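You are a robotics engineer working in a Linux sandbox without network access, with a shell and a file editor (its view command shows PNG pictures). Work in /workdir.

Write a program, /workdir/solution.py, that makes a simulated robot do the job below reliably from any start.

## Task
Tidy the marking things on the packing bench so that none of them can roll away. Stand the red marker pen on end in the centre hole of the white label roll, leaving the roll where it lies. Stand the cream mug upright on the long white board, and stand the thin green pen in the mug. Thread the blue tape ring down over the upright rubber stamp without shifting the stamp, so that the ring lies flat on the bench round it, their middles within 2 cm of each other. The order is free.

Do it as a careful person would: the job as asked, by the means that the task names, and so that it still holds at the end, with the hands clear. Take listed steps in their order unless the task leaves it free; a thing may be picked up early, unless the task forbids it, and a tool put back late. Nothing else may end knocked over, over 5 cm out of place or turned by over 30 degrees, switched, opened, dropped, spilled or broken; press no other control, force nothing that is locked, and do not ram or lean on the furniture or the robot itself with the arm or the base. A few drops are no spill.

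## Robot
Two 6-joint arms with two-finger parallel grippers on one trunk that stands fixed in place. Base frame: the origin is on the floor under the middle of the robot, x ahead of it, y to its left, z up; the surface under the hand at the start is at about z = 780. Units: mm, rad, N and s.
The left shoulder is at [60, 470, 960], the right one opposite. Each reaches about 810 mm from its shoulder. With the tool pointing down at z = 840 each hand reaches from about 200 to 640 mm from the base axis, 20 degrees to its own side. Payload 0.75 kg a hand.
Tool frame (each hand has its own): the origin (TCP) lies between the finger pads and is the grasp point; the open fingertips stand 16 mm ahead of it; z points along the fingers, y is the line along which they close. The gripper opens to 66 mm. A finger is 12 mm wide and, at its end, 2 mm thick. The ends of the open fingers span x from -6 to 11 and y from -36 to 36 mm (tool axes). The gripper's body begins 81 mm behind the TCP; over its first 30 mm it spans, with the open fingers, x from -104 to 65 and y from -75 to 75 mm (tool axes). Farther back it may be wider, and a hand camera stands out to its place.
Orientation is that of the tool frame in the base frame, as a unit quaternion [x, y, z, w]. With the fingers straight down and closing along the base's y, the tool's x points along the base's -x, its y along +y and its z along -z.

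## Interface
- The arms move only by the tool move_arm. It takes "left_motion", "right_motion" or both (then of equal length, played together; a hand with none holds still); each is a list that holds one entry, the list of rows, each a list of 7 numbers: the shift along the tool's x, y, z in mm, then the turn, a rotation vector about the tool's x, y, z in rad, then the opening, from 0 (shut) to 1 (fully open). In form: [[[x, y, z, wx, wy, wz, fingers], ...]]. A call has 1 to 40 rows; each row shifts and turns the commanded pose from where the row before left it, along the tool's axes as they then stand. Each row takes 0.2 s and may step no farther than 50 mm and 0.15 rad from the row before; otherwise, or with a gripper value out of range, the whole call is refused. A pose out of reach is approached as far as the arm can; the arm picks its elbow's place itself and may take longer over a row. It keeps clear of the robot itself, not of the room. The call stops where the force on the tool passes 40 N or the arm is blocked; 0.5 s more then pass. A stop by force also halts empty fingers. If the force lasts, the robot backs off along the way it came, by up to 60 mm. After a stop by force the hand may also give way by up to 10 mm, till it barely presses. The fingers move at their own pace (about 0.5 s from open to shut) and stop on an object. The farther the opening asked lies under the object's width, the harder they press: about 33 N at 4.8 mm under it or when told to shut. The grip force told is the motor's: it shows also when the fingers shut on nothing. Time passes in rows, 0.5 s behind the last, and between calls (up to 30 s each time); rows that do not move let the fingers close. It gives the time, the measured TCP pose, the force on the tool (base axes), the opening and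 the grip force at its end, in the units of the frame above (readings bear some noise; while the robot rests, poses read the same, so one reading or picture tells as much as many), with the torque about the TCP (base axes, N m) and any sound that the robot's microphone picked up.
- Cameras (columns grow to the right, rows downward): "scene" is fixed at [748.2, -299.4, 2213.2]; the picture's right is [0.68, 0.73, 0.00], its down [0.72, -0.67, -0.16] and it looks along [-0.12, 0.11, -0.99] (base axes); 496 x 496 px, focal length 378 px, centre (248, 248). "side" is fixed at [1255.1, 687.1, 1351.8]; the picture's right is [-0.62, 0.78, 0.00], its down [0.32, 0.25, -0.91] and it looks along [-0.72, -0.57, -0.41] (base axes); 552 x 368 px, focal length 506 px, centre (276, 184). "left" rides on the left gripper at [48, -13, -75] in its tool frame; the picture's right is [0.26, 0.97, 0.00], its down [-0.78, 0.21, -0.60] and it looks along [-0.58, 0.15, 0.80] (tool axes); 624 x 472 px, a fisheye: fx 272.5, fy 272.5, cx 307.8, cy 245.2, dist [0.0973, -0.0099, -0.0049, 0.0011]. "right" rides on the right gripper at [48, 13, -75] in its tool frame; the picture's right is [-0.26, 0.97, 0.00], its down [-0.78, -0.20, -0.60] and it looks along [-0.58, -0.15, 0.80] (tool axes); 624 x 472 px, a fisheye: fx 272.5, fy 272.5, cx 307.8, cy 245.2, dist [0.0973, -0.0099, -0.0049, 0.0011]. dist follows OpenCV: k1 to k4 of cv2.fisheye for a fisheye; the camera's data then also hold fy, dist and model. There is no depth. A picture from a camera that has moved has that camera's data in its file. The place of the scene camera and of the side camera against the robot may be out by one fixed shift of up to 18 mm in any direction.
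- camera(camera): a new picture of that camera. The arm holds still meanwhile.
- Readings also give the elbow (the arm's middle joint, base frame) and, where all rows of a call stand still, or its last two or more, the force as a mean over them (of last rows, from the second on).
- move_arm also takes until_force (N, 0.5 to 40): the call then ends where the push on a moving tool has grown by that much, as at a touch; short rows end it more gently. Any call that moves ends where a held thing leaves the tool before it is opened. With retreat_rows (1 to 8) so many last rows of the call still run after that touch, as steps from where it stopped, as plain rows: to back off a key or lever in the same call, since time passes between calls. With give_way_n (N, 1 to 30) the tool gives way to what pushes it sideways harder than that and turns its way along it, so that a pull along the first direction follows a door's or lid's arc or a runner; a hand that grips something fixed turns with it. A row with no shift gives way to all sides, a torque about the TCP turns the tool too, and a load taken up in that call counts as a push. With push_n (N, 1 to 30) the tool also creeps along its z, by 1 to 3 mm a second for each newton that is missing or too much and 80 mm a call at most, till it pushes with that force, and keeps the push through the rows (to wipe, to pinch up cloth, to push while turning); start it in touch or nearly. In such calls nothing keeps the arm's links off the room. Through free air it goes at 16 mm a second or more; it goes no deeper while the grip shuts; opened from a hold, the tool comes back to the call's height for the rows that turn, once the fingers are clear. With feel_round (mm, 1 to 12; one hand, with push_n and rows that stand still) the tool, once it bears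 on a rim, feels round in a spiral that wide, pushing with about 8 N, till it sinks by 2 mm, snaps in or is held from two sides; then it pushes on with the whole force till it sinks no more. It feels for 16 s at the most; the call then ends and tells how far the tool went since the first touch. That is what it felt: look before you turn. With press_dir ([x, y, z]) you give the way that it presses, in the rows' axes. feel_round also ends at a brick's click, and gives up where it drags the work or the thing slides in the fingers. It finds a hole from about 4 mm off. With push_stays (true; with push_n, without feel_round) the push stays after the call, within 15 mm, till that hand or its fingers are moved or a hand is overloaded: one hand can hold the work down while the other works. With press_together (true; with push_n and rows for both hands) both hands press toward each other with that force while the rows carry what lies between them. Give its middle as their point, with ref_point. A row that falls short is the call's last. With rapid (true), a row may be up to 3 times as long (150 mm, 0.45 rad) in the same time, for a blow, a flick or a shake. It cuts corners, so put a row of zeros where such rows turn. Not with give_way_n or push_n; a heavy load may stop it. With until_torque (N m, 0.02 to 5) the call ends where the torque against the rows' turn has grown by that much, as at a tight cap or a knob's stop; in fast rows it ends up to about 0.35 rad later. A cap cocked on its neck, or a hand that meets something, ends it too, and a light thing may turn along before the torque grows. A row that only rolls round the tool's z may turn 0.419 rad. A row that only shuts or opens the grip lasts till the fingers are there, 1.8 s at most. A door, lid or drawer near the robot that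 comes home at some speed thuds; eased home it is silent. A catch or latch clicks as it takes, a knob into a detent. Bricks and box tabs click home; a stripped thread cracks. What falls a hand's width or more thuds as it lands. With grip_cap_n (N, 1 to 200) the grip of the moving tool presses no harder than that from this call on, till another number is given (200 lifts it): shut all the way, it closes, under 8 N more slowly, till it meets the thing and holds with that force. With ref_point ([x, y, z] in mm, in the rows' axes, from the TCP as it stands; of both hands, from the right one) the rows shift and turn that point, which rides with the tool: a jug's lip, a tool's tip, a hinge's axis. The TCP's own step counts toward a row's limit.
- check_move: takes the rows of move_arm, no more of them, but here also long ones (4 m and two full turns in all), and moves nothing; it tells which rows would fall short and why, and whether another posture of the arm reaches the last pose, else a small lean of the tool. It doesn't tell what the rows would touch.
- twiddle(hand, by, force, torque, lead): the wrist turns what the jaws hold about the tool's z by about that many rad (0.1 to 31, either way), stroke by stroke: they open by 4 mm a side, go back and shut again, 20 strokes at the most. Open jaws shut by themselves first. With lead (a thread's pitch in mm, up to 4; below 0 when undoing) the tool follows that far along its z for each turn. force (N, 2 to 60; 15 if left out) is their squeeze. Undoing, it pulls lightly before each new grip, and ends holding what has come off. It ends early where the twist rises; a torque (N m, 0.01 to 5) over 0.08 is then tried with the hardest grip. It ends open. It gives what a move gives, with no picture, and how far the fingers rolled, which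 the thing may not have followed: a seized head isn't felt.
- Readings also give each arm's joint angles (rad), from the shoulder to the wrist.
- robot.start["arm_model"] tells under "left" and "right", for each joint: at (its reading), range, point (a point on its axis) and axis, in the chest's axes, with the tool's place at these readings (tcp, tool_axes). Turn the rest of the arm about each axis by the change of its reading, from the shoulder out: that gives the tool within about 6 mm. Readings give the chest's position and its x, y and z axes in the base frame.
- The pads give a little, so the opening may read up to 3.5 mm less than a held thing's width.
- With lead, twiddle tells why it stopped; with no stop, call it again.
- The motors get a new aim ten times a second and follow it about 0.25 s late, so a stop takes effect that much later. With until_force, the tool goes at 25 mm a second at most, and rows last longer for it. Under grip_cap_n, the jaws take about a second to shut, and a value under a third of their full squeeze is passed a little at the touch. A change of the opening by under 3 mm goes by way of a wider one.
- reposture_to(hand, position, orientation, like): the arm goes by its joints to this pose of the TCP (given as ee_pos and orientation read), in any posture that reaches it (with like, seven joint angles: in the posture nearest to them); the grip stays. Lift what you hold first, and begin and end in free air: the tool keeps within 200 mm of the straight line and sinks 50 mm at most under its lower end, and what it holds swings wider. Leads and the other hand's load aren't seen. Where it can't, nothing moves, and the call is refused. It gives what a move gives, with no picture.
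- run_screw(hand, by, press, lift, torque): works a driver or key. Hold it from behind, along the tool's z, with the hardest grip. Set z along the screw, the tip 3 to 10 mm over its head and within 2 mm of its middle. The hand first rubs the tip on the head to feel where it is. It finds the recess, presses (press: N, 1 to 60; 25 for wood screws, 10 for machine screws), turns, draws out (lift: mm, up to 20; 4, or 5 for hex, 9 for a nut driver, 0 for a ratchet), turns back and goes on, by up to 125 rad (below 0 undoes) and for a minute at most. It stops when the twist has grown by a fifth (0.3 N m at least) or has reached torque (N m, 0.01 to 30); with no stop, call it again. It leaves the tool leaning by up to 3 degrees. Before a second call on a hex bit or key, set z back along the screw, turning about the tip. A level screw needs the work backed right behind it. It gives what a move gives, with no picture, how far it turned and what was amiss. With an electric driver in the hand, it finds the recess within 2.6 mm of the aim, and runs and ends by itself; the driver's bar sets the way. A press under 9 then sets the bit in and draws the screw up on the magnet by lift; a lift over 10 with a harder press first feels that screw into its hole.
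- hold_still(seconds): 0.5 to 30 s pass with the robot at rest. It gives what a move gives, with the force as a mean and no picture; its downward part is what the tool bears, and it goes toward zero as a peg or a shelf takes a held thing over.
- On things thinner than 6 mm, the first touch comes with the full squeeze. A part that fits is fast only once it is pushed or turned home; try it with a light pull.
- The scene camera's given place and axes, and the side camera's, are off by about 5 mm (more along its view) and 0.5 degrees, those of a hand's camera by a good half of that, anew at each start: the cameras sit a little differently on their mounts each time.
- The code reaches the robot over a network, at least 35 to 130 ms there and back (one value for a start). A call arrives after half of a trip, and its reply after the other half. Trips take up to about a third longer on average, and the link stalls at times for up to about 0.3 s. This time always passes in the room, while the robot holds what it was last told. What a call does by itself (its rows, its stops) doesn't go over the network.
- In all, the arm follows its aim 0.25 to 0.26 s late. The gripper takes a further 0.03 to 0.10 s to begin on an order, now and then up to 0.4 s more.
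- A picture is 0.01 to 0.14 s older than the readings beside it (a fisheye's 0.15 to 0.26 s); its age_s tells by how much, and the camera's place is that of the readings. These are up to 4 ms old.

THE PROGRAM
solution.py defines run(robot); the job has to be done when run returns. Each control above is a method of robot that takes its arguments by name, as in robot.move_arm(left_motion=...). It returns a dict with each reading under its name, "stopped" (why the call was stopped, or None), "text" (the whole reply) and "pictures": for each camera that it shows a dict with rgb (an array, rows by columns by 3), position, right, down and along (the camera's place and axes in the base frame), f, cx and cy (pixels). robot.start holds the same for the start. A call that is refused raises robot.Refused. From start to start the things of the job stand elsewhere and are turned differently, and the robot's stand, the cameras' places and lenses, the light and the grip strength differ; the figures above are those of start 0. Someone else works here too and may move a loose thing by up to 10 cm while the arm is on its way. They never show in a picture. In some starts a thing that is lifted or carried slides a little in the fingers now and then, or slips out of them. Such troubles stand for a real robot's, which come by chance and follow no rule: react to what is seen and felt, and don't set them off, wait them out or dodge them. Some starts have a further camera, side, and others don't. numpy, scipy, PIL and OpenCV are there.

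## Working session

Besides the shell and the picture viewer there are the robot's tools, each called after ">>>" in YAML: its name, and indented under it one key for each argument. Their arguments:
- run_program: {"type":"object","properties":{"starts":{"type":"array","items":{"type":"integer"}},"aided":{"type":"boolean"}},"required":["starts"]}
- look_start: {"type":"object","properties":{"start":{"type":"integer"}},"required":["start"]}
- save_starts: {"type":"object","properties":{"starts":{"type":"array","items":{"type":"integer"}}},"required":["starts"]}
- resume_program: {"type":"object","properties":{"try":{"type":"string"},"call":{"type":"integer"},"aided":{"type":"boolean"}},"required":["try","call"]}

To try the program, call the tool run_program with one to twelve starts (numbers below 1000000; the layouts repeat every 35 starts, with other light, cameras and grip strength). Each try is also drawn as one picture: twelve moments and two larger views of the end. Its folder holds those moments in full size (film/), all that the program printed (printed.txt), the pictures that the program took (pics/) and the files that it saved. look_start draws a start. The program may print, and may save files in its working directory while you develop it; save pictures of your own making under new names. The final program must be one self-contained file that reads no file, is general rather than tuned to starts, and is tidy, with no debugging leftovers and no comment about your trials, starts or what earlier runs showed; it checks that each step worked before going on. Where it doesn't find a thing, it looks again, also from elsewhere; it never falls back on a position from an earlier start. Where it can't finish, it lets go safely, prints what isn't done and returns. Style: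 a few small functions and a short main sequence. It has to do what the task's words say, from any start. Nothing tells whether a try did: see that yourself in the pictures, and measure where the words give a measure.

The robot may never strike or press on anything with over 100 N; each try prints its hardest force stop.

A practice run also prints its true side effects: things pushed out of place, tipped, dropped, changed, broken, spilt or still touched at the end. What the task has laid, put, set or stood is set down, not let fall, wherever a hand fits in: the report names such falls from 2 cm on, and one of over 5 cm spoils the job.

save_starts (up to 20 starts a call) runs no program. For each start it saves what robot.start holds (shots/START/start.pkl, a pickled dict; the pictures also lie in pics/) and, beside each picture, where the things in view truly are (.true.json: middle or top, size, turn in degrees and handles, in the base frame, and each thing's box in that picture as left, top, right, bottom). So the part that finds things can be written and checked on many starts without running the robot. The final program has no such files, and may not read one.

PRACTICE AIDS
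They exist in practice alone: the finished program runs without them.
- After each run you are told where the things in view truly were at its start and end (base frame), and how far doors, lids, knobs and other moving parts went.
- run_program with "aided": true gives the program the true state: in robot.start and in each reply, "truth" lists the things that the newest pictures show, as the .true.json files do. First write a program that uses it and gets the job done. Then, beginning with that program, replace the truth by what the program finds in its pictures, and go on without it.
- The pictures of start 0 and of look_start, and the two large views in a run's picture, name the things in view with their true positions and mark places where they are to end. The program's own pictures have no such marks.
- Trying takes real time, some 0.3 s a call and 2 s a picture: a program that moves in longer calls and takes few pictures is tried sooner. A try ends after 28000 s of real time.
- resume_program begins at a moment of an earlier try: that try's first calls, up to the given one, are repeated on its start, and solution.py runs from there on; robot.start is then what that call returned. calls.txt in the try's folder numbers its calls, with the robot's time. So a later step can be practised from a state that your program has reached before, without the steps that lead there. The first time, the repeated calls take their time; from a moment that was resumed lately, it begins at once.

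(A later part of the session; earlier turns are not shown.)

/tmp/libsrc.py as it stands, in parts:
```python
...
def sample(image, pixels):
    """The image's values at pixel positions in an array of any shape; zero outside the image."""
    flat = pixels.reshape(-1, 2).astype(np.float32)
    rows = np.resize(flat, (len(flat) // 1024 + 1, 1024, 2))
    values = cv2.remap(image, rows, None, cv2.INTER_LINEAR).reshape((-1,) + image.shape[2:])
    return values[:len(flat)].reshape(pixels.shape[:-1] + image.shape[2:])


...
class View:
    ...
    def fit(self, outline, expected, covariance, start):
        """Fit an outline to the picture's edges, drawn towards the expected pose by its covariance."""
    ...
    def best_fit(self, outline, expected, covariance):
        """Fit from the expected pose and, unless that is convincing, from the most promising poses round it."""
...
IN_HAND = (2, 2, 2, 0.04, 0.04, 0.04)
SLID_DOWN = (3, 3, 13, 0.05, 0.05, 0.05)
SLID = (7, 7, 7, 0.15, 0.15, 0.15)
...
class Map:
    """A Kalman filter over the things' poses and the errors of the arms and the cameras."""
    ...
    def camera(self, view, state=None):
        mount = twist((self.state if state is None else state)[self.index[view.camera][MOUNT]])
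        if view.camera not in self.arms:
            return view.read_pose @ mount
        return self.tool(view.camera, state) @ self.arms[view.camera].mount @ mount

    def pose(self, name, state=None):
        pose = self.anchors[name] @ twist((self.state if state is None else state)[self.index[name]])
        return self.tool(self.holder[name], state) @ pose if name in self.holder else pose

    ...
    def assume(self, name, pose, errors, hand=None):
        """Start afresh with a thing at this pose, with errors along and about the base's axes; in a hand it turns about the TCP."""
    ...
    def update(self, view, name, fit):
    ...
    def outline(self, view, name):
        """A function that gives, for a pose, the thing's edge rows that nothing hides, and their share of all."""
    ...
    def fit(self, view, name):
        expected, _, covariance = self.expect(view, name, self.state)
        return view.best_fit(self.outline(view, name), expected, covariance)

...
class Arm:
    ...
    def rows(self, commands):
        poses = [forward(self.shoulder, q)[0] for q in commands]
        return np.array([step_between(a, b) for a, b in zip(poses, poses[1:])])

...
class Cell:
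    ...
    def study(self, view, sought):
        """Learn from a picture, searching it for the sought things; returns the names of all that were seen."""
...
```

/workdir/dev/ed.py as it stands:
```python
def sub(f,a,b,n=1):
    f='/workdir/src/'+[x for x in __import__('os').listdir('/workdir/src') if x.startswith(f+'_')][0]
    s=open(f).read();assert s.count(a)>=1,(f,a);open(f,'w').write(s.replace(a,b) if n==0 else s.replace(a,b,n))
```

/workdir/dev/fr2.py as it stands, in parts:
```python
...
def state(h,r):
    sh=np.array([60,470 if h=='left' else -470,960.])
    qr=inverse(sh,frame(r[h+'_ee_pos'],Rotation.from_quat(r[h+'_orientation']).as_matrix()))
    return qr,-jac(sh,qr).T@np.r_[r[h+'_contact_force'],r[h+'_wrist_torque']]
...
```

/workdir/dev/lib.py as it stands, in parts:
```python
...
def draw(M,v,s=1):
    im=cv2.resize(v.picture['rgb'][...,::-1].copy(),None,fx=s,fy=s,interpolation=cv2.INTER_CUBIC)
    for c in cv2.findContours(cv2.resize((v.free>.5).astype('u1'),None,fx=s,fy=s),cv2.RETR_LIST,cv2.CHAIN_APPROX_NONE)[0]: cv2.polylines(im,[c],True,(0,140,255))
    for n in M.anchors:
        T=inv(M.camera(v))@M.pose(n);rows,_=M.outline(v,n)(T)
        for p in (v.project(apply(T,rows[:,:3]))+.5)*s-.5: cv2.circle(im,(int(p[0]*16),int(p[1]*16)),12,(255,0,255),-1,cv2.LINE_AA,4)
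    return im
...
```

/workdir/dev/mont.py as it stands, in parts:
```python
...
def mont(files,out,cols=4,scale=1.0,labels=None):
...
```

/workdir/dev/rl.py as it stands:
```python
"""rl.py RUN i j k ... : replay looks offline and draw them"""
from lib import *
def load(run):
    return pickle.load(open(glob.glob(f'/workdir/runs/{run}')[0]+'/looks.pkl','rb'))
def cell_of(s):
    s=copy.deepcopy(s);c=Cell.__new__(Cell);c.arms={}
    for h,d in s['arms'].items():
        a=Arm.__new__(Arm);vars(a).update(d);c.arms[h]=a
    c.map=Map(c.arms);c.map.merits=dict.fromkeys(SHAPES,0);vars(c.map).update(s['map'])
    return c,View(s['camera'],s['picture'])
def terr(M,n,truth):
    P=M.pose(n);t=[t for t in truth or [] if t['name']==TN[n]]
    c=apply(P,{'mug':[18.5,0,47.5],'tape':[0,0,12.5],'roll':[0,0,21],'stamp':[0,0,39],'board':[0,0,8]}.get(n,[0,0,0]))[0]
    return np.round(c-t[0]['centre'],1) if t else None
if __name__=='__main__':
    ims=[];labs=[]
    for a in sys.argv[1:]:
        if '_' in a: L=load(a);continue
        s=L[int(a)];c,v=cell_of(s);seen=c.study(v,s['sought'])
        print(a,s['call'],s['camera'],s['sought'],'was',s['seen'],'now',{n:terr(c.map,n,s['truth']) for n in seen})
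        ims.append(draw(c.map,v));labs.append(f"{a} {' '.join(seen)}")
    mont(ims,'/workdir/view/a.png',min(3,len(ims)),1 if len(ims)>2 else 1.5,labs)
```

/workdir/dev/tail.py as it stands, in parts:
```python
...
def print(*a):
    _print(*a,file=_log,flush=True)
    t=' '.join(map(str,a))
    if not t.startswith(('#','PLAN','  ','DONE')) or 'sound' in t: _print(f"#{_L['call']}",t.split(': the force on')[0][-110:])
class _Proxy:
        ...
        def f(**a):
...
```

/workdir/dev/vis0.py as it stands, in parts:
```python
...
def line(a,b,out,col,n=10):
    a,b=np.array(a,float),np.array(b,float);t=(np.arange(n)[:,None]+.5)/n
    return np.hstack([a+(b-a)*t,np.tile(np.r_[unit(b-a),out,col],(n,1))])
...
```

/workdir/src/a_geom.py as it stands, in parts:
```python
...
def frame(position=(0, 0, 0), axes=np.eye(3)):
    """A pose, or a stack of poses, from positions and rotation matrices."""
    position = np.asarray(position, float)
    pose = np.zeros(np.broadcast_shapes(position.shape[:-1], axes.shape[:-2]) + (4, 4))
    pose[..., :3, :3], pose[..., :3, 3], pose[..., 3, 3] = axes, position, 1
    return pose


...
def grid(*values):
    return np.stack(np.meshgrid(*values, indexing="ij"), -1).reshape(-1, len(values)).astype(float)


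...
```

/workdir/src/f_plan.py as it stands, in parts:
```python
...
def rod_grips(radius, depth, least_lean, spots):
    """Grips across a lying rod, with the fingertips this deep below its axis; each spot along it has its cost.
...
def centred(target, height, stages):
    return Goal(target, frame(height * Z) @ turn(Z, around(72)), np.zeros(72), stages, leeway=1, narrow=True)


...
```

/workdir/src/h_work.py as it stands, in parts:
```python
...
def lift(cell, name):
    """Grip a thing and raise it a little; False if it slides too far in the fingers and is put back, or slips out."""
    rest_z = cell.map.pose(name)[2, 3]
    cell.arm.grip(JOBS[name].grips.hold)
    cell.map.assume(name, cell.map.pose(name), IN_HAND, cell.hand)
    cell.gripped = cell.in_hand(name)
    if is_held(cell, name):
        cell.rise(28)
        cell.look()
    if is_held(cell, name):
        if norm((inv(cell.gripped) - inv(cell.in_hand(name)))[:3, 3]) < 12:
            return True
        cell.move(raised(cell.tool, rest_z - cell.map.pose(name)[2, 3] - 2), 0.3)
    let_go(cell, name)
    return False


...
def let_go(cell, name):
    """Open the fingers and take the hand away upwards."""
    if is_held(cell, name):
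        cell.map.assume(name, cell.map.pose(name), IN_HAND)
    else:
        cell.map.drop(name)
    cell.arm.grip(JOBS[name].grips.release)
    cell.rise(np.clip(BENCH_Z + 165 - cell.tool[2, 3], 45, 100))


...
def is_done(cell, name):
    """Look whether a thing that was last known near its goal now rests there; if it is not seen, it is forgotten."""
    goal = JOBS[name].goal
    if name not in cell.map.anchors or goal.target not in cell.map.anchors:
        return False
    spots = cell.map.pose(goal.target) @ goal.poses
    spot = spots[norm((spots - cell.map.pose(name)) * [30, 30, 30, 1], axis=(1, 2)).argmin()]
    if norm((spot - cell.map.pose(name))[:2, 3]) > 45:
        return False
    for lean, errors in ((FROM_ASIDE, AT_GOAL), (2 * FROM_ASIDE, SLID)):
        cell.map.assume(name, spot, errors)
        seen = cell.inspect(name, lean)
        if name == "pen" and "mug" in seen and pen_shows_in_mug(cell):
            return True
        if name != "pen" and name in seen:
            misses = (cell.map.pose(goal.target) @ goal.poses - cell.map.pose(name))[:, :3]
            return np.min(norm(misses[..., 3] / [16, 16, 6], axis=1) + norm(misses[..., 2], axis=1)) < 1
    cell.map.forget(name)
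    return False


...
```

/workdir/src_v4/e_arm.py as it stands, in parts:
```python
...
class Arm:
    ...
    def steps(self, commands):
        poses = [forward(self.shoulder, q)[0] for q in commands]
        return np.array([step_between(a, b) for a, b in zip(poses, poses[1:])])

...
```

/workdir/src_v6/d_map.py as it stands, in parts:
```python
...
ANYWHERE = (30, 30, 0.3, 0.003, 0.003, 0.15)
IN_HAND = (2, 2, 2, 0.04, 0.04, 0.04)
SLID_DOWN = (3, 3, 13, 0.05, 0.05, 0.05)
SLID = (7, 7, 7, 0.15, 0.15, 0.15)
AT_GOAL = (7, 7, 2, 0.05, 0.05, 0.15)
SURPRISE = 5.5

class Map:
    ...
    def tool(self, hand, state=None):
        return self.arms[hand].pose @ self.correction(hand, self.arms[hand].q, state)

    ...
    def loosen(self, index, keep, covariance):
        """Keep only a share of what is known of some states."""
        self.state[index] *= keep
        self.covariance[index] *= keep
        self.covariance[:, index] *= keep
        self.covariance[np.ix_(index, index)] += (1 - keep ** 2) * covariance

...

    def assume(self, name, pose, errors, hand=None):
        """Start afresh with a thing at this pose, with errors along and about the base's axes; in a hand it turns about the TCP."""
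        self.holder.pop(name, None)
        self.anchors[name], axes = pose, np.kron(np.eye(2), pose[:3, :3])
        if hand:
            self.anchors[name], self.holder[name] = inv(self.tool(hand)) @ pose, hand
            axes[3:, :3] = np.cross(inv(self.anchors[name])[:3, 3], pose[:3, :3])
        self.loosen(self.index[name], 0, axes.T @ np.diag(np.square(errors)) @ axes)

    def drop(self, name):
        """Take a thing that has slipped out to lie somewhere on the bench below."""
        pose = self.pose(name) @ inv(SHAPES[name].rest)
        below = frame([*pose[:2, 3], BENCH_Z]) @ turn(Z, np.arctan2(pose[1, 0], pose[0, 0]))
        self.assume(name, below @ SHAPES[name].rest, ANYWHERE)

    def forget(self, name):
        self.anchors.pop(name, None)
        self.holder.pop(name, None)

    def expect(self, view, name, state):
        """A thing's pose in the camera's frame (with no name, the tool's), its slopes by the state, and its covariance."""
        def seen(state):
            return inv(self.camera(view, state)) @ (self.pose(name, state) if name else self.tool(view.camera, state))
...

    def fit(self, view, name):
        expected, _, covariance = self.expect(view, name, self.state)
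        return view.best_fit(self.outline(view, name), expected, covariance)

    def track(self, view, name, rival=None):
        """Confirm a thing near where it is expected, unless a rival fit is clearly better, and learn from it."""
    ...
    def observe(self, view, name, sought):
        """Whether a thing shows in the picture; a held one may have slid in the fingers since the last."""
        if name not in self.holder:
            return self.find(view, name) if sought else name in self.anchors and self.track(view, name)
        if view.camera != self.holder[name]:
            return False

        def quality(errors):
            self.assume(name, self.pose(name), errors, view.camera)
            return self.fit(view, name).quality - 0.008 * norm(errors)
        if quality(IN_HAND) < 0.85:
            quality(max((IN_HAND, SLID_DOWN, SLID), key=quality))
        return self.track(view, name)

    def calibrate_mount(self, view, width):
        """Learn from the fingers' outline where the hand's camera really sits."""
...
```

```bash
cd /workdir/dev; cat > /tmp/e.py <<'E'
from ed import sub
sub('f','''    """Grips across a lying rod, with the fingertips this deep below its axis; each spot along it has its cost.

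    With a negative lean the fingers hide more and more of the rod from the camera.
    """
    spot, side, lean = grid(list(spots), [0, 1], np.arange(least_lean, 36, 5)).T''','''    """Grips across a lying rod, with the fingertips this deep below its axis; each spot along it has its cost."""
    spot, side, lean = grid(list(spots), [0, 1], np.arange(-35, 36, 5)).T''')
sub('f','def rod_grips(radius, depth, least_lean, spots):','def rod_grips(radius, depth, spots):')
sub('h','rod_grips(5, 5.5, -20, {','rod_grips(5, 5.5, {')
sub('h','''rod_grips(8.7, 7.5, -35, {-10: 0.15, 5: 0, 16: 0.1, 35: 4}),
                  centred(''','''rod_grips(8.7, 7.5, {-10: 0.15, 5: 0, 16: 0.1, 35: 4}),
                  centred(''')
E
PYTHONPATH=. python3 /tmp/e.py
cat > t_hyp.py <<'E'
from rl import *
ims=[];labs=[]
for a in sys.argv[1:]:
    if '_' in a: L=load(a);continue
    s=L[int(a)];n=list(s['map']['holder'])[0];h=s['camera']
    for nm,e in (('IN',IN_HAND),('DOWN',SLID_DOWN),('SLID',SLID)):
        c,v=cell_of(s);M=c.map;ob=Map.observe;Map.observe=lambda M,v,k,so:k!=n and ob(M,v,k,so);c.study(v,[]);Map.observe=ob
        M.assume(n,M.pose(n),e,h);f=M.fit(v,n)
        if f.information is not None: M.update(v,n,f)
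        print(a,nm,round(f.quality,2),round(f.surprise,1),len(M.outline(v,n)(f.pose)[0]),terr(M,n,s['truth']))
        ims.append(draw(M,v,3)[300:1050,720:1200]);labs.append(f'{a} {nm}')
mont(ims,'/workdir/view/a.png',6,.66,labs)
E
timeout 200 python3 t_hyp.py 024_start42 17 20 026_start44 16 19
```

```text
17 IN 0.92 2.0 47 [ 6.9 -5.1 -8. ]
17 DOWN 0.93 1.6 47 [ 7.4 -5.8 -9. ]
17 SLID 0.92 1.2 50 [  8.3  -7.1 -10.4]
20 IN 0.85 1.7 50 [ 7.1 -5.4 -7.6]
20 DOWN 0.92 1.8 50 [ 7.7 -6.2 -8.7]
20 SLID 0.95 2.5 52 [ 12.3 -11.6 -19.9]
16 IN 0.77 2.8 32 [-5.3  2.8 -8. ]
16 DOWN 0.73 2.3 30 [-6.2  2.9 -8.1]
16 SLID 0.86 2.1 29 [-11.1   2.9  -8.6]
19 IN 0.79 1.2 29 [-12.8   3.3  -9.6]
19 DOWN 0.81 1.0 29 [-12.6   3.4  -9.6]
19 SLID 0.84 1.4 29 [-15.    3.4 -10.2]
```

View /workdir/view/a.png

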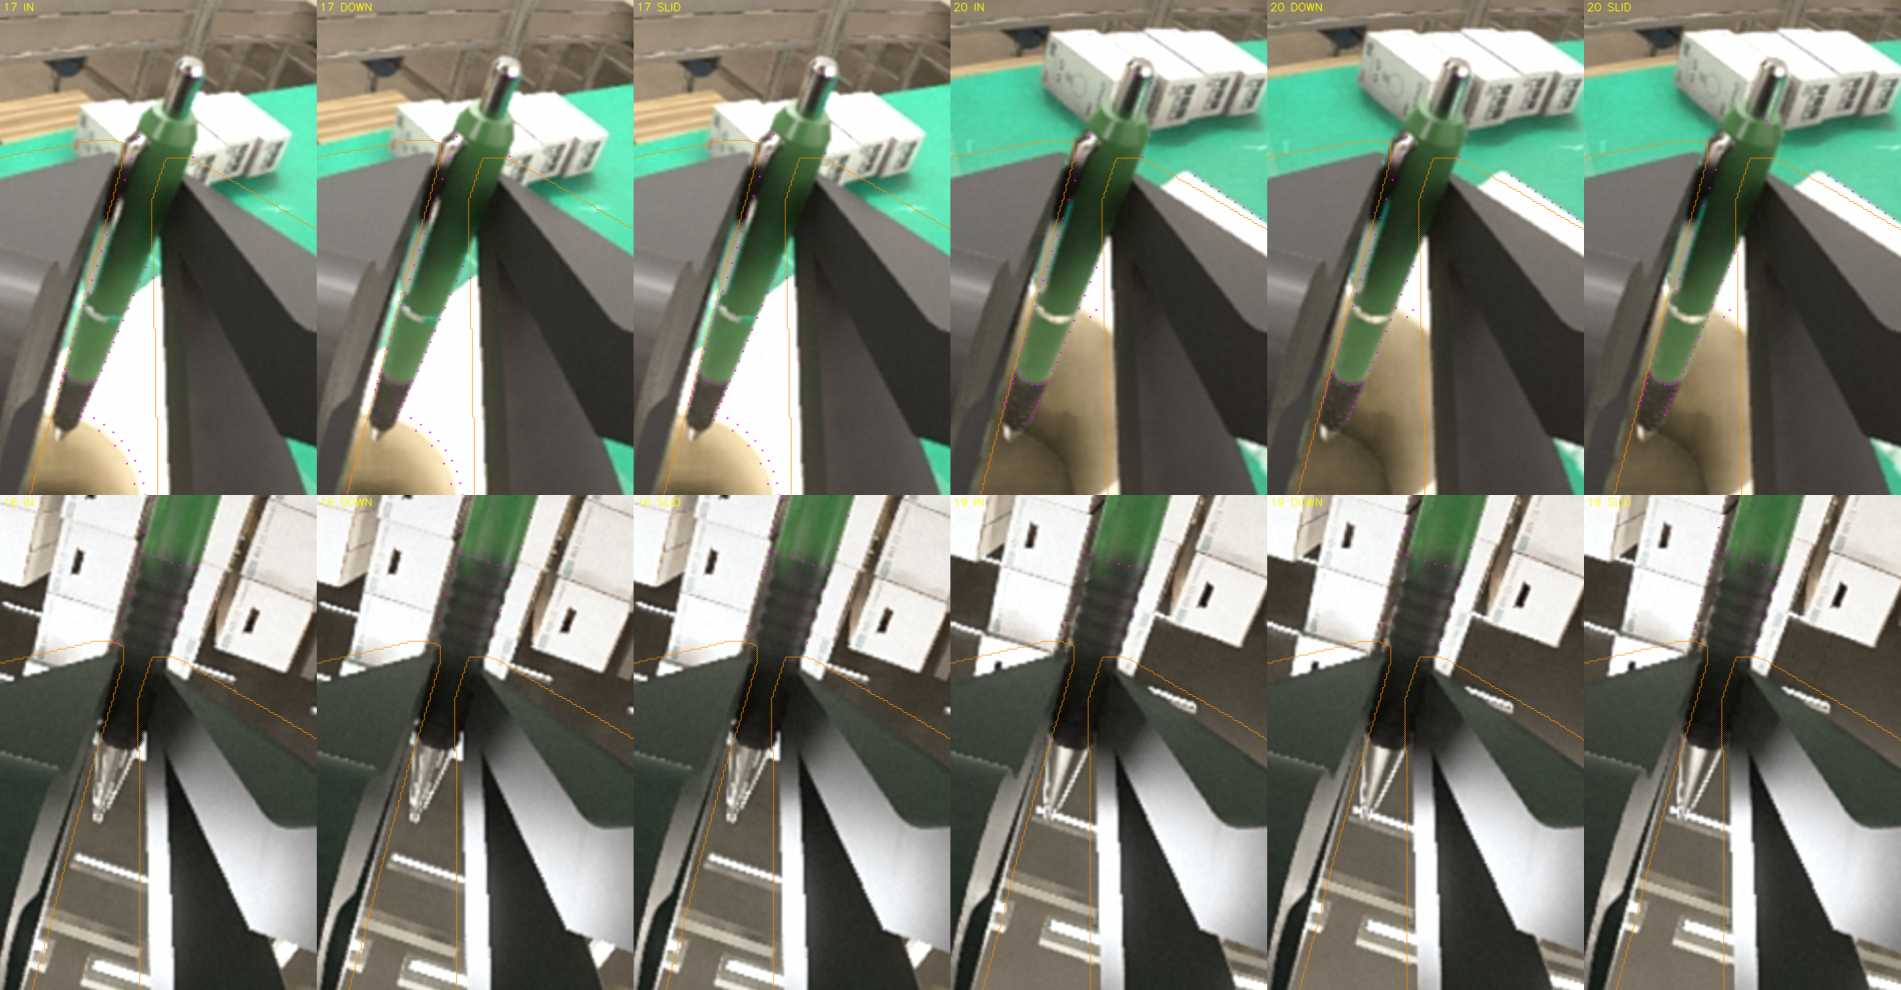

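```bash
cd /workdir/dev; cat > t_seq.py <<'E'
"""sequential replay of the carries: error of held thing minus error of its target"""
from rl import *
TG={'pen':'mug','marker':'roll','tape':'stamp','mug':'board'}
names=sys.argv[1].split(',');E={n:[] for n in names}
for r in sys.argv[2:]:
    o=[];M=None
    for i,s in enumerate(load(r)):
        held=[n for n in s['map']['holder'] if n in names]
        if not held: M=None;continue
        n=held[0];c,v=cell_of(s)
        if M: M.arms=c.arms;c.map=M
        else: o.append(' | '+n)
        M=c.map;seen=c.study(v,s['sought'])
        if s['camera']=='scene' or c.arms[s['camera']].width<2: continue
        e=terr(M,n,s['truth']);t=terr(M,TG[n],s['truth'])
        if e is None or t is None: o.append('?'+('' if n in seen else '!'));continue
        d=e-t;E[n].append([norm(d[:2]),abs(d[2])]);o.append(f"{norm(d[:2]):.1f}/{d[2]:.0f}"+('' if n in seen else '!'))
    print(r[4:],' '.join(o),flush=True)
for n in names: print(n,'rms',np.sqrt(np.mean(np.square(E[n]),0)),'max',np.max(E[n],0))
E
cat > par.sh <<'E'
#!/bin/bash
# par.sh "cmd" items... : split over two processes
c="$1";shift;n=$#;h=$(( (n+1)/2 ))
timeout 570 $c "${@:1:$h}" > /tmp/p1.txt 2>&1 &
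timeout 570 $c "${@:$((h+1))}" > /tmp/p2.txt 2>&1; wait; cat /tmp/p1.txt /tmp/p2.txt
E
chmod +x par.sh; ./par.sh "python3 t_seq.py pen,marker" $(ls ../runs | grep -E "^02[46]")
```

```text
start36  | pen 3.0/-2 7.1/-1 1.3/2 1.9/1 2.6/-1  | marker 2.9/-0 4.7/-1 3.7/-1 3.2/-0 2.1/-1 1.3/-1
start41  | pen 2.3/-1 1.8/-1 1.9/0 1.6/0 1.3/-0!  | marker 1.1/1 1.7/-1 1.9/-1 1.5/-1 1.6/-1
start42  | pen 2.4/-1 4.9/-9 6.7/-9 7.1/-10 8.2/-11  | marker 2.2/-0 1.6/-2 3.3/-2 1.9/-1 1.7/-1 1.9/-1
start43  | pen 1.0/-0 6.5/-6 6.0/-5 4.7/-2 4.0/-2!  | marker 2.3/0 1.8/-0 3.5/-2 1.9/-0 1.5/-1 1.0/-2
start44  | pen 3.5/1 3.2/-6 2.7/-5 3.2/-6 0.9/-4!  | marker 1.5/-1 2.4/-0 1.8/0 1.7/-0  | marker 1.3/1 1.0/-1 1.3/-1 1.2/-1 0.9/-1
start45  | pen 5.3/-1 2.5/-6 3.2/-8 3.7/-8 1.2/-6  | marker 1.8/-1 1.6/-0 2.5/-1 1.2/-0 1.1/-0 0.9/-1
start46  | pen 9.6/-2 9.1/-2 8.5/-1 9.0/-1  | pen 8.0/-0 3.7/-1 2.7/-1 2.2/-0 2.7/-0!  | marker 3.1/0 1.2/0 0.9/-1 1.6/-1 0.7/-0
start47  | pen  | pen 3.0/2 4.6/1 3.6/0 3.3/1 3.2/0  | marker 2.5/-1 2.8/-0 2.0/-2 2.2/-2 2.2/-1 2.3/-1
start48  | pen 2.8/0 4.2/-4 4.7/-4 2.5/0 2.2/-1!  | marker 1.2/0 1.1/-0 0.7/-1 1.4/-1 1.6/-1 1.3/-1
pen rms [4.63 4.11] max [ 9.62 10.8 ]
marker rms [2.01 0.94] max [4.68 2.1 ]
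start49  | pen 4.2/-2 5.2/-0 5.6/1 1.0/5 8.6/0  | marker 0.6/0 0.8/-0 2.1/-0 1.5/-1 1.6/-1
start44  | pen 3.9/2 14.9/-9 32.8/-10 33.3/-9 29.6/-5!  | marker 1.0/-1 2.2/-1 1.7/0 2.1/1  | marker 1.8/-0 2.8/-1 3.1/-1 2.8/-0 1.5/-1 1.4/-2
start50  | pen 2.8/-1 22.9/-6! 22.9/-6! 34.1/-15 51.4/-30!  | pen 1.0/-1 4.7/-2 3.7/-2 2.9/-2 1.4/-3  | marker 1.8/1 2.0/-1 2.1/-1 2.7/-0 1.0/-1 0.7/-2
start51  | pen 5.7/4 4.0/1 3.6/2 4.3/-1 6.9/-1  | marker 3.2/1 3.3/-0 4.6/-0 2.9/-1 1.8/-1 2.1/-2
start52  | pen 4.5/-1 3.4/-7 3.9/-7 5.0/-7 5.6/-7  | marker 1.2/0 3.2/2 3.4/2 3.0/2  | marker 2.2/0 2.1/-1 1.3/1 1.4/-1 0.9/-2 1.4/-1
start53  | pen 2.9/3 3.4/-2 3.5/-2 1.4/-2 2.2/-1!  | marker 0.9/0 1.6/0 2.1/-2 1.4/-1 2.0/-1 1.3/-2
start54  | pen 7.8/0 6.2/-6 6.6/-5 6.5/-4 4.3/-3!  | marker 3.0/1 2.4/-1 1.2/-1 1.3/-1 1.0/-1 0.6/-1
start72  | pen 8.9/2 5.0/-3 3.1/-2 2.1/0 2.3/-0!  | marker 1.9/-1 1.6/-1 1.4/-2 1.5/-1 1.6/-1 1.6/-1
start79  | pen 3.1/2 5.7/-7 4.8/-6 2.5/-2 2.6/-2!  | marker 1.3/-0 1.7/-0 1.5/0 2.6/1  | marker 1.9/-1 2.5/-1 2.6/-1 1.7/-0 0.9/-1 1.0/-2
pen rms [13.44  6.31] max [51.36 30.  ]
marker rms [2.03 1.09] max [4.6 2.5]
```

```bash
cd /workdir/dev; cat > /tmp/e.py <<'E'
from ed import sub
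sub('c','''        pull, bloom = np.einsum("ij,ijk->ik", normals, slopes), np.round(rows[:, 9:12].sum(axis=1))
        plain = on_bench | (rows[:, 12] == 0)
        return (steps[3:-3][best[1]] + 0.5 * np.clip(fine, -1, 1), np.c_[pull, np.cross(points, pull), bloom * plain],
''','''        pull, plain = np.einsum("ij,ijk->ik", normals, slopes), on_bench | (rows[:, 12] == 0)
        glare = np.clip((sample(self.rgb, line[:, 0]) - sample(self.rgb, line[:, -1])).mean(axis=1) / 70, -3, 3)
        bloom = np.where(plain, np.round(rows[:, 9:12].sum(axis=1)), glare)
        return (steps[3:-3][best[1]] + 0.5 * np.clip(fine, -1, 1), np.c_[pull, np.cross(points, pull), bloom],
''')
E
PYTHONPATH=. python3 /tmp/e.py; ./par.sh "python3 t_seq.py pen,marker" $(ls ../runs | grep -E "^02[46]")
```

```text
start36  | pen 3.0/-2 7.1/-1 1.2/2 1.9/1 3.1/-1  | marker 2.8/0 4.7/-1 3.8/-1 3.5/-0 2.2/-1 1.6/-1
start41  | pen 2.3/-1 2.0/-0 2.6/1 1.5/0 0.9/0!  | marker 1.1/1 1.7/-1 1.9/-1 1.5/-1 1.6/-1
start42  | pen 2.4/-1 4.4/-8 5.9/-8 5.3/-8 6.4/-9  | marker 2.2/-0 1.6/-2 3.3/-2 2.0/-1 2.0/-1 1.9/-1
start43  | pen 1.0/-0 6.7/-6 6.0/-5 5.3/-2 4.6/-2!  | marker 2.3/0 1.8/-1 3.6/-2 2.1/-0 1.7/-1 0.9/-1
start44  | pen 3.5/2 3.2/-6 3.3/-5 4.4/-1 1.6/1!  | marker 1.5/-1 2.4/-1 1.8/0 1.7/-0  | marker 1.3/1 1.1/-0 1.4/-1 1.3/-0 1.4/-1
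start45  | pen 5.5/-1 2.6/-6 3.2/-7 4.2/-5 4.4/-5  | marker 1.8/-1 1.4/-1 2.5/-1 1.1/-0 1.3/-0 1.1/-1
start46  | pen 9.6/-2 9.1/-2 8.5/-1 9.0/-1  | pen 8.1/-0 4.1/-0 3.0/-0 2.0/0 1.9/0!  | marker 3.2/0 1.3/0 1.1/-1 1.6/-1 0.7/-0
start47  | pen  | pen 3.0/1 3.7/1 3.6/1 2.8/2 3.1/2  | marker 2.4/0 2.2/-0 1.3/-2 2.1/-2 2.2/-1 2.4/-1
start48  | pen 2.8/0 4.7/-4 4.9/-4 2.7/1 2.0/-1!  | marker 1.2/0 1.1/-0 0.8/-1 1.3/-1 1.8/-1 1.3/-1
pen rms [4.61 3.52] max [9.62 8.9 ]
marker rms [2.04 0.9 ] max [4.69 1.9 ]
start49  | pen 4.2/-2 5.2/-0 3.5/1 1.9/5 24.2/12  | marker 0.5/1 0.9/-0 2.2/-0 1.5/-1 1.5/-1
start44  | pen 3.9/2 8.4/-8 11.9/-9 12.5/-9 8.3/-5!  | marker 1.0/-1 2.2/-1 1.7/0 2.1/1  | marker 1.9/-0 2.8/-1 3.2/-1 2.9/-0 1.6/-1 1.5/-2
start50  | pen 2.8/-1 22.8/-6! 22.8/-6! 34.2/-16 51.6/-30!  | pen 1.2/-1 3.5/-2 3.8/-2! 3.2/2 3.6/1  | marker 1.8/1 2.1/-1 2.1/-1 2.7/-0 0.9/-1 0.7/-2
start51  | pen 5.7/4 4.1/1 3.7/2 4.8/-1 7.4/-1  | marker 3.2/0 3.2/-0 4.6/-0 2.9/-1 2.2/-0 2.2/-2
start52  | pen 4.5/-2 3.5/-7 4.0/-8 5.2/-8 5.8/-7  | marker 1.2/0 3.2/2 3.4/2 3.0/2  | marker 2.1/1 2.3/-1 1.2/1 1.5/-1 1.1/-2 1.7/-1
start53  | pen 2.9/3 4.8/-2 4.0/-2 1.6/-1 2.6/-1!  | marker 0.8/-0 1.7/-0 2.1/-2 1.3/-1 2.0/-1 1.3/-1
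start54  | pen 7.8/0 6.3/-6 6.3/-4 6.1/-4 4.2/-3!  | marker 3.0/1 2.7/-1 1.5/-1 1.4/-1 1.2/-1 1.4/-1
start72  | pen 8.9/2 4.3/-3 3.7/-2 1.7/0 1.6/-0!  | marker 1.9/-1 1.7/-1 1.5/-2 1.4/-1 1.5/-1 1.8/-1
start79  | pen 3.1/2 5.8/-7 5.8/-6 2.2/-2 2.2/-2!  | marker 1.3/-0 1.7/-0 1.5/0 2.6/1  | marker 1.9/-1 2.5/-1 2.6/-1 1.7/-0 1.1/-0 1.3/-1
pen rms [11.6   6.57] max [51.57 30.5 ]
marker rms [2.08 1.06] max [4.63 2.5 ]
```

```bash
cd /workdir/dev; cat > /tmp/e.py <<'E'
from ed import sub
a=open('/workdir/src/d_map.py').read()
i,j=a.index('    def assume('),a.index('    def drop(')
sub('d',a[i:j],'''    def assume(self, name, pose, errors, hand=None):
        """Start afresh with a thing at this pose, at rest or in a hand, with errors along and about the base's axes."""
        self.holder.pop(name, None)
        self.anchors[name], axes = pose, np.kron(np.eye(2), pose[:3, :3])
        covariance = axes.T @ np.diag(np.square(errors)) @ axes
        if hand:
            self.anchors[name], self.holder[name] = inv(self.tool(hand)) @ pose, hand
        self.loosen(self.index[name], 0, covariance)

    def play(self, name, shift, tilt, slide, swing):
        """The covariance of a held thing that shifts and tilts, slides along its axis and swings between the fingertips."""
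        tips = inv(self.pose(name)) @ self.tool(self.holder[name]) @ frame([3, 0, 10])
        axes = np.vstack([tilt * np.eye(3), swing * tips[:3, 1]])
        ways = np.vstack([np.diag([shift, shift, slide, 0, 0, 0]), np.c_[np.cross(tips[:3, 3], axes), axes]])
        return ways.T @ ways

    def hold(self, name, hand):
        self.anchors[name], self.holder[name] = inv(self.tool(hand)) @ self.pose(name), hand
        self.state[self.index[name]] = 0
        self.loosen(self.index[name], 0, self.play(name, *GRIPPED))

''')
a=open('/workdir/src/d_map.py').read()
i,j=a.index('    def assume('),a.index('    def play(')
sub('d',a[i:j],'''    def assume(self, name, pose, errors):
        """Start afresh with a thing at rest at this pose, with errors along and about the base's axes."""
        self.holder.pop(name, None)
        self.anchors[name], axes = pose, np.kron(np.eye(2), pose[:3, :3])
        self.loosen(self.index[name], 0, axes.T @ np.diag(np.square(errors)) @ axes)

''')
sub('d','''IN_HAND = (2, 2, 2, 0.04, 0.04, 0.04)
SLID_DOWN = (3, 3, 13, 0.05, 0.05, 0.05)
SLID = (7, 7, 7, 0.15, 0.15, 0.15)
AT_GOAL = (7, 7, 2, 0.05, 0.05, 0.15)
''','''LET_GO = (2, 2, 2, 0.04, 0.04, 0.04)
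AT_GOAL = (7, 7, 2, 0.05, 0.05, 0.15)
NEAR_GOAL = (7, 7, 7, 0.15, 0.15, 0.15)
# How far a thing in the fingers may shift, tilt, slide and swing.
GRIPPED, FIRM, SLID, SWUNG = (1.5, 0.04, 2, 0.03), (0.3, 0.015, 1, 0.02), (1.5, 0.05, 13, 0.05), (1, 0.06, 2, 0.25)
''')
sub('d','''    def fit(self, view, name):
        expected, _, covariance = self.expect(view, name, self.state)
        return view.best_fit(self.outline(view, name), expected, covariance)
''','''    def fit(self, view, name, play=0):
        expected, _, covariance = self.expect(view, name, self.state)
        return view.best_fit(self.outline(view, name), expected, covariance + play)
''')
a=open('/workdir/src/d_map.py').read()
i,j=a.index('\n        def quality(errors)'),a.index('        return self.track(view, name)\n\n    def calibrate')
sub('d',a[i:j],'''        plays = [self.play(name, *way) for way in (FIRM, SLID, SWUNG)]
        qualities = [self.fit(view, name, plays[0]).quality + 0.12]
        qualities += [self.fit(view, name, play).quality for play in plays[1:] if qualities[0] < 0.97]
        self.covariance[np.ix_(self.index[name], self.index[name])] += plays[np.argmax(qualities)]
        self.Q=qualities
''')
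sub('h','cell.map.assume(name, cell.map.pose(name), IN_HAND, cell.hand)','cell.map.hold(name, cell.hand)')
sub('h','cell.map.pose(name), IN_HAND)','cell.map.pose(name), LET_GO)')
sub('h','FROM_ASIDE, SLID)','FROM_ASIDE, NEAR_GOAL)')
E
PYTHONPATH=. python3 /tmp/e.py
python3 - <<'E'
s=open('t_seq.py').read()
s=s.replace("else: o.append(' | '+n)","else: o.append(' | '+n);c.map.hold(n,c.map.holder[n])")
s=s.replace("""o.append(f"{norm(d[:2]):.1f}/{d[2]:.0f}"+""","""o.append(f"{norm(d[:2]):.1f}/{d[2]:.0f}"+(f"({M.Q[0]*100-12:.0f},{M.Q[1]*100:.0f},{M.Q[2]*100:.0f})" if len(getattr(M,'Q',[]))>1 else '')+""")
open('t_seq.py','w').write(s)
E
./par.sh "python3 t_seq.py pen,marker,mug,tape" $(ls ../runs | grep -E "^02[46]") 021_start9
```

```text
start36  | mug 6.5/1 12.4/-3(70,76,70) 11.0/-4(73,75,73) 10.7/-3(80,80,80)  | pen 3.0/-2 7.7/-0 1.2/2(83,83,83) 2.2/1 1.0/-1  | tape 0.7/-0 0.3/3 0.4/2 0.4/1 0.2/0 0.7/0  | marker 2.8/0 4.7/-1 3.8/-1 3.6/0 2.7/-1 2.1/-1
start41  | mug 1.5/5 1.8/2 2.2/2 1.5/2  | pen 2.3/-1 1.9/-0(79,80,80) 2.1/1(78,78,79) 1.5/0 0.9/0(0,0,0)!  | tape 1.0/0 0.2/-0 0.6/-0 0.2/0 0.2/0 0.6/0  | marker 1.1/1 2.2/-1 2.1/-1 1.6/-1 1.7/-1
start42  | mug 1.6/0 0.8/-0(83,86,85) 0.4/-0(84,84,84) 0.8/-0(80,83,82)  | pen 2.1/-0 3.8/-7 4.9/-7 4.3/-7 5.2/-8(83,91,87)  | tape 2.2/1 0.5/-0 0.5/0 0.9/2 0.6/1 0.3/0  | marker 2.1/-0 1.7/-2 3.3/-2 2.0/-1 1.7/-1 1.9/-1
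start43  | mug 2.2/2(81,85,82) 2.0/0 1.5/2 1.7/1  | pen 1.1/-0 7.0/-6(82,83,82) 6.5/-5 3.7/-3 2.8/-2(0,0,0)!  | tape 1.0/-0 0.3/0 0.4/-0 0.7/-0 0.7/0 0.6/-0  | marker 2.3/0 2.0/-1 3.3/-2 2.1/-0 1.8/-1 1.1/-2
start44  | mug 3.3/1 2.3/2  | mug 1.0/-0 1.6/1 1.7/2 1.0/2  | pen 3.6/1 3.8/-6(82,82,82) 3.8/-6(75,77,79) 3.1/-6(74,80,73) 0.8/-4(0,0,0)!  | tape 0.9/0 0.8/-1 0.3/0 0.4/-0 0.7/1 0.2/1  | marker 1.6/-1 2.4/-1 1.6/-0 1.7/-0  | marker 1.3/1 1.2/-0 1.4/-1 1.1/-0 1.7/-1
start45  | mug 5.2/1 0.7/1 0.5/1 0.7/1  | pen 5.1/-1 2.3/-7 3.0/-8 3.7/-8 4.1/-6  | tape 0.6/1 0.6/-0 0.2/0 0.6/0 0.1/1 0.7/0  | marker 1.8/-1 1.4/-1 2.6/-1 1.1/-0 1.4/-0 1.0/-1
start46  | mug 2.7/1(72,95,72)  | mug 2.2/3(85,84,84) 2.9/2(84,84,84) 2.3/2 2.2/2  | pen 9.7/-2 8.9/-2 8.5/-1 8.9/-0  | pen 8.1/0 4.3/-0(78,79,79) 3.2/-0(78,75,78) 2.2/0 1.9/1(0,0,0)!  | tape 3.8/0 0.4/1 0.8/0 0.7/0 0.1/1 0.6/1  | marker 3.3/0 1.2/0 1.0/-1 1.6/-1 1.0/-1
start47  | mug 3.8/1 5.1/3 5.0/3 5.3/3  | pen  | pen 3.0/1 3.7/1 3.6/1 3.2/2 3.2/1  | tape 2.4/-0 1.0/-1 0.7/-1 0.2/-0 0.9/-0 0.4/1  | marker 2.4/0 2.3/-0 1.3/-2 2.2/-2 1.7/-1 2.0/-1
start48  | mug 2.6/0 3.7/-4(83,85,85) 3.6/-5(80,82,82) 4.5/-4  | pen 2.7/0(82,82,82) 4.6/-4(81,82,79) 4.8/-4(78,82,80) 3.1/1 1.6/-1(0,0,0)!  | tape 0.5/0 0.4/-2 0.5/-2 0.3/-1 0.4/0 0.6/1  | marker 1.2/0 1.1/-0 0.8/-1 1.4/-1 1.6/-1 1.1/-1
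start49  | mug 2.9/2(65,95,71) 4.1/4 3.2/4 4.8/3  | pen 4.2/-2 5.2/-0(84,82,81) 5.6/1(84,84,84) 0.7/5 2.0/2(71,88,71)  | tape 1.5/0 0.5/-1 0.4/0 0.8/0 0.5/0 0.1/1  | marker 0.6/0 0.8/-0 1.9/-0 1.4/-1 1.6/-1
pen rms [4.4  3.56] max [9.69 7.7 ]
marker rms [2.   0.91] max [4.67 2.  ]
mug rms [4.19 2.42] max [12.44  5.  ]
tape rms [0.87 0.83] max [3.77 2.7 ]
start44  | mug 2.8/1 3.2/4 2.8/3  | pen 4.0/2 4.3/-8 4.7/-8(82,76,75) 5.2/-7(69,75,66) 0.9/-3(0,0,0)!  | tape 0.4/-0 0.4/0 0.4/-0 0.3/-0 0.3/0 0.2/-0  | marker 1.0/-1 2.2/-1 1.7/0 2.1/0  | marker 1.8/-0 2.8/-1 3.3/-1 2.9/-0 1.6/-1 1.7/-2
start50  | mug 9.0/-0 2.1/-1 2.0/-2  | pen 5.0/-2 3.9/-2(31,44,98) 3.5/-1 3.2/0 20.0/-15(17,60,59)!  | pen 1.2/-1 3.3/-2(83,92,94) 2.9/-2 2.2/-2 1.7/-2  | tape 0.9/0 0.8/-0 0.3/-0 0.2/0 0.4/0 0.4/0  | marker 1.8/1 2.2/-1 2.1/-0 2.9/-0 1.2/-1 0.8/-2
start51  | mug 3.2/-1 3.0/-8(85,83,85) 1.3/-0(82,85,81)  | pen 5.6/4 4.4/1 3.9/2 3.6/-1(80,79,85) 5.6/-0  | tape 0.6/-0 0.5/-1 0.2/-0 0.5/0 0.3/0 0.3/1  | marker 3.2/0 3.4/-0 4.5/-0 3.0/-1 2.4/-0 2.6/-1
start52  | mug 3.4/1 3.1/-0 2.7/1  | pen 3.9/3(71,92,100) 1.9/-5 1.7/-6 1.5/-6 2.4/-6  | tape 1.3/1 0.8/-0 0.5/0 0.6/-0 0.3/0 0.1/0  | marker 1.2/0 3.2/2 3.4/2 3.0/2  | marker 2.1/1 2.8/-1 1.1/2 1.9/-1 1.0/-2 1.6/-1
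start53  | mug 2.7/1 1.7/2 1.6/3  | pen 2.9/3 4.6/-2 4.1/-2 1.5/-2(79,80,83) 2.2/-1(0,0,0)!  | tape 0.2/-0 0.6/0 0.6/-0 0.0/0 0.7/0 0.3/0  | marker 0.8/-1 1.5/0 1.9/-2 1.2/-0 2.0/-1 1.3/-1
start54  | mug 6.7/-2 1.3/2(69,69,69) 1.3/2(67,69,69)  | pen 7.9/0 6.0/-6 6.0/-5 5.9/-5(85,85,85) 2.8/-3(0,0,0)!  | tape 2.1/1 0.1/1 0.1/1 0.5/-0 0.3/1 0.2/0  | marker 3.0/1 2.8/-1 1.4/-1 1.4/-1 1.1/-1 0.6/-1
start72  | mug 7.5/2  | mug 6.3/-2 3.6/-1 3.2/-0  | pen 8.7/2 3.4/-3(77,81,79) 2.4/-3(82,82,81) 2.0/0 2.0/-0(0,0,0)!  | tape 1.9/0 0.8/-0 0.0/-0 0.2/0 0.3/0 0.7/1  | marker 1.9/-1 2.0/-0 1.7/-1 1.8/-1 1.7/-1 1.7/-1
start79  | mug 9.7/2 1.6/2 1.3/2  | pen 3.1/2 6.0/-7 6.0/-6 2.5/-2 2.0/-2(0,0,0)!  | tape 0.7/0 0.4/-1 0.4/0 0.3/-1 0.4/1 0.3/1  | marker 1.3/-0 1.6/-0 1.5/0 2.4/-0  | marker 1.9/-1 2.5/-1 2.6/-1 1.7/-0 1.1/-0 1.3/-1
start9  | mug 3.5/1  | mug 3.7/1(71,92,67) 8.2/3(84,87,87)! 1.4/2(82,85,91) 2.4/1(84,93,93)  | pen 1.9/1 8.3/-8(83,85,89) 6.8/-7(84,81,81) 5.9/-6 1.4/-3(0,0,0)!  | tape 0.9/1 0.6/0 0.6/0 0.0/0 0.2/0 0.4/0  | marker 1.7/-1  | marker 1.4/3 1.5/1 2.2/2 1.9/1 1.7/-0 1.8/-1
pen rms [5.09 4.46] max [20.04 14.9 ]
marker rms [2.13 1.11] max [4.49 3.1 ]
mug rms [4.26 2.26] max [9.67 8.1 ]
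tape rms [0.62 0.47] max [2.15 1.1 ]
```

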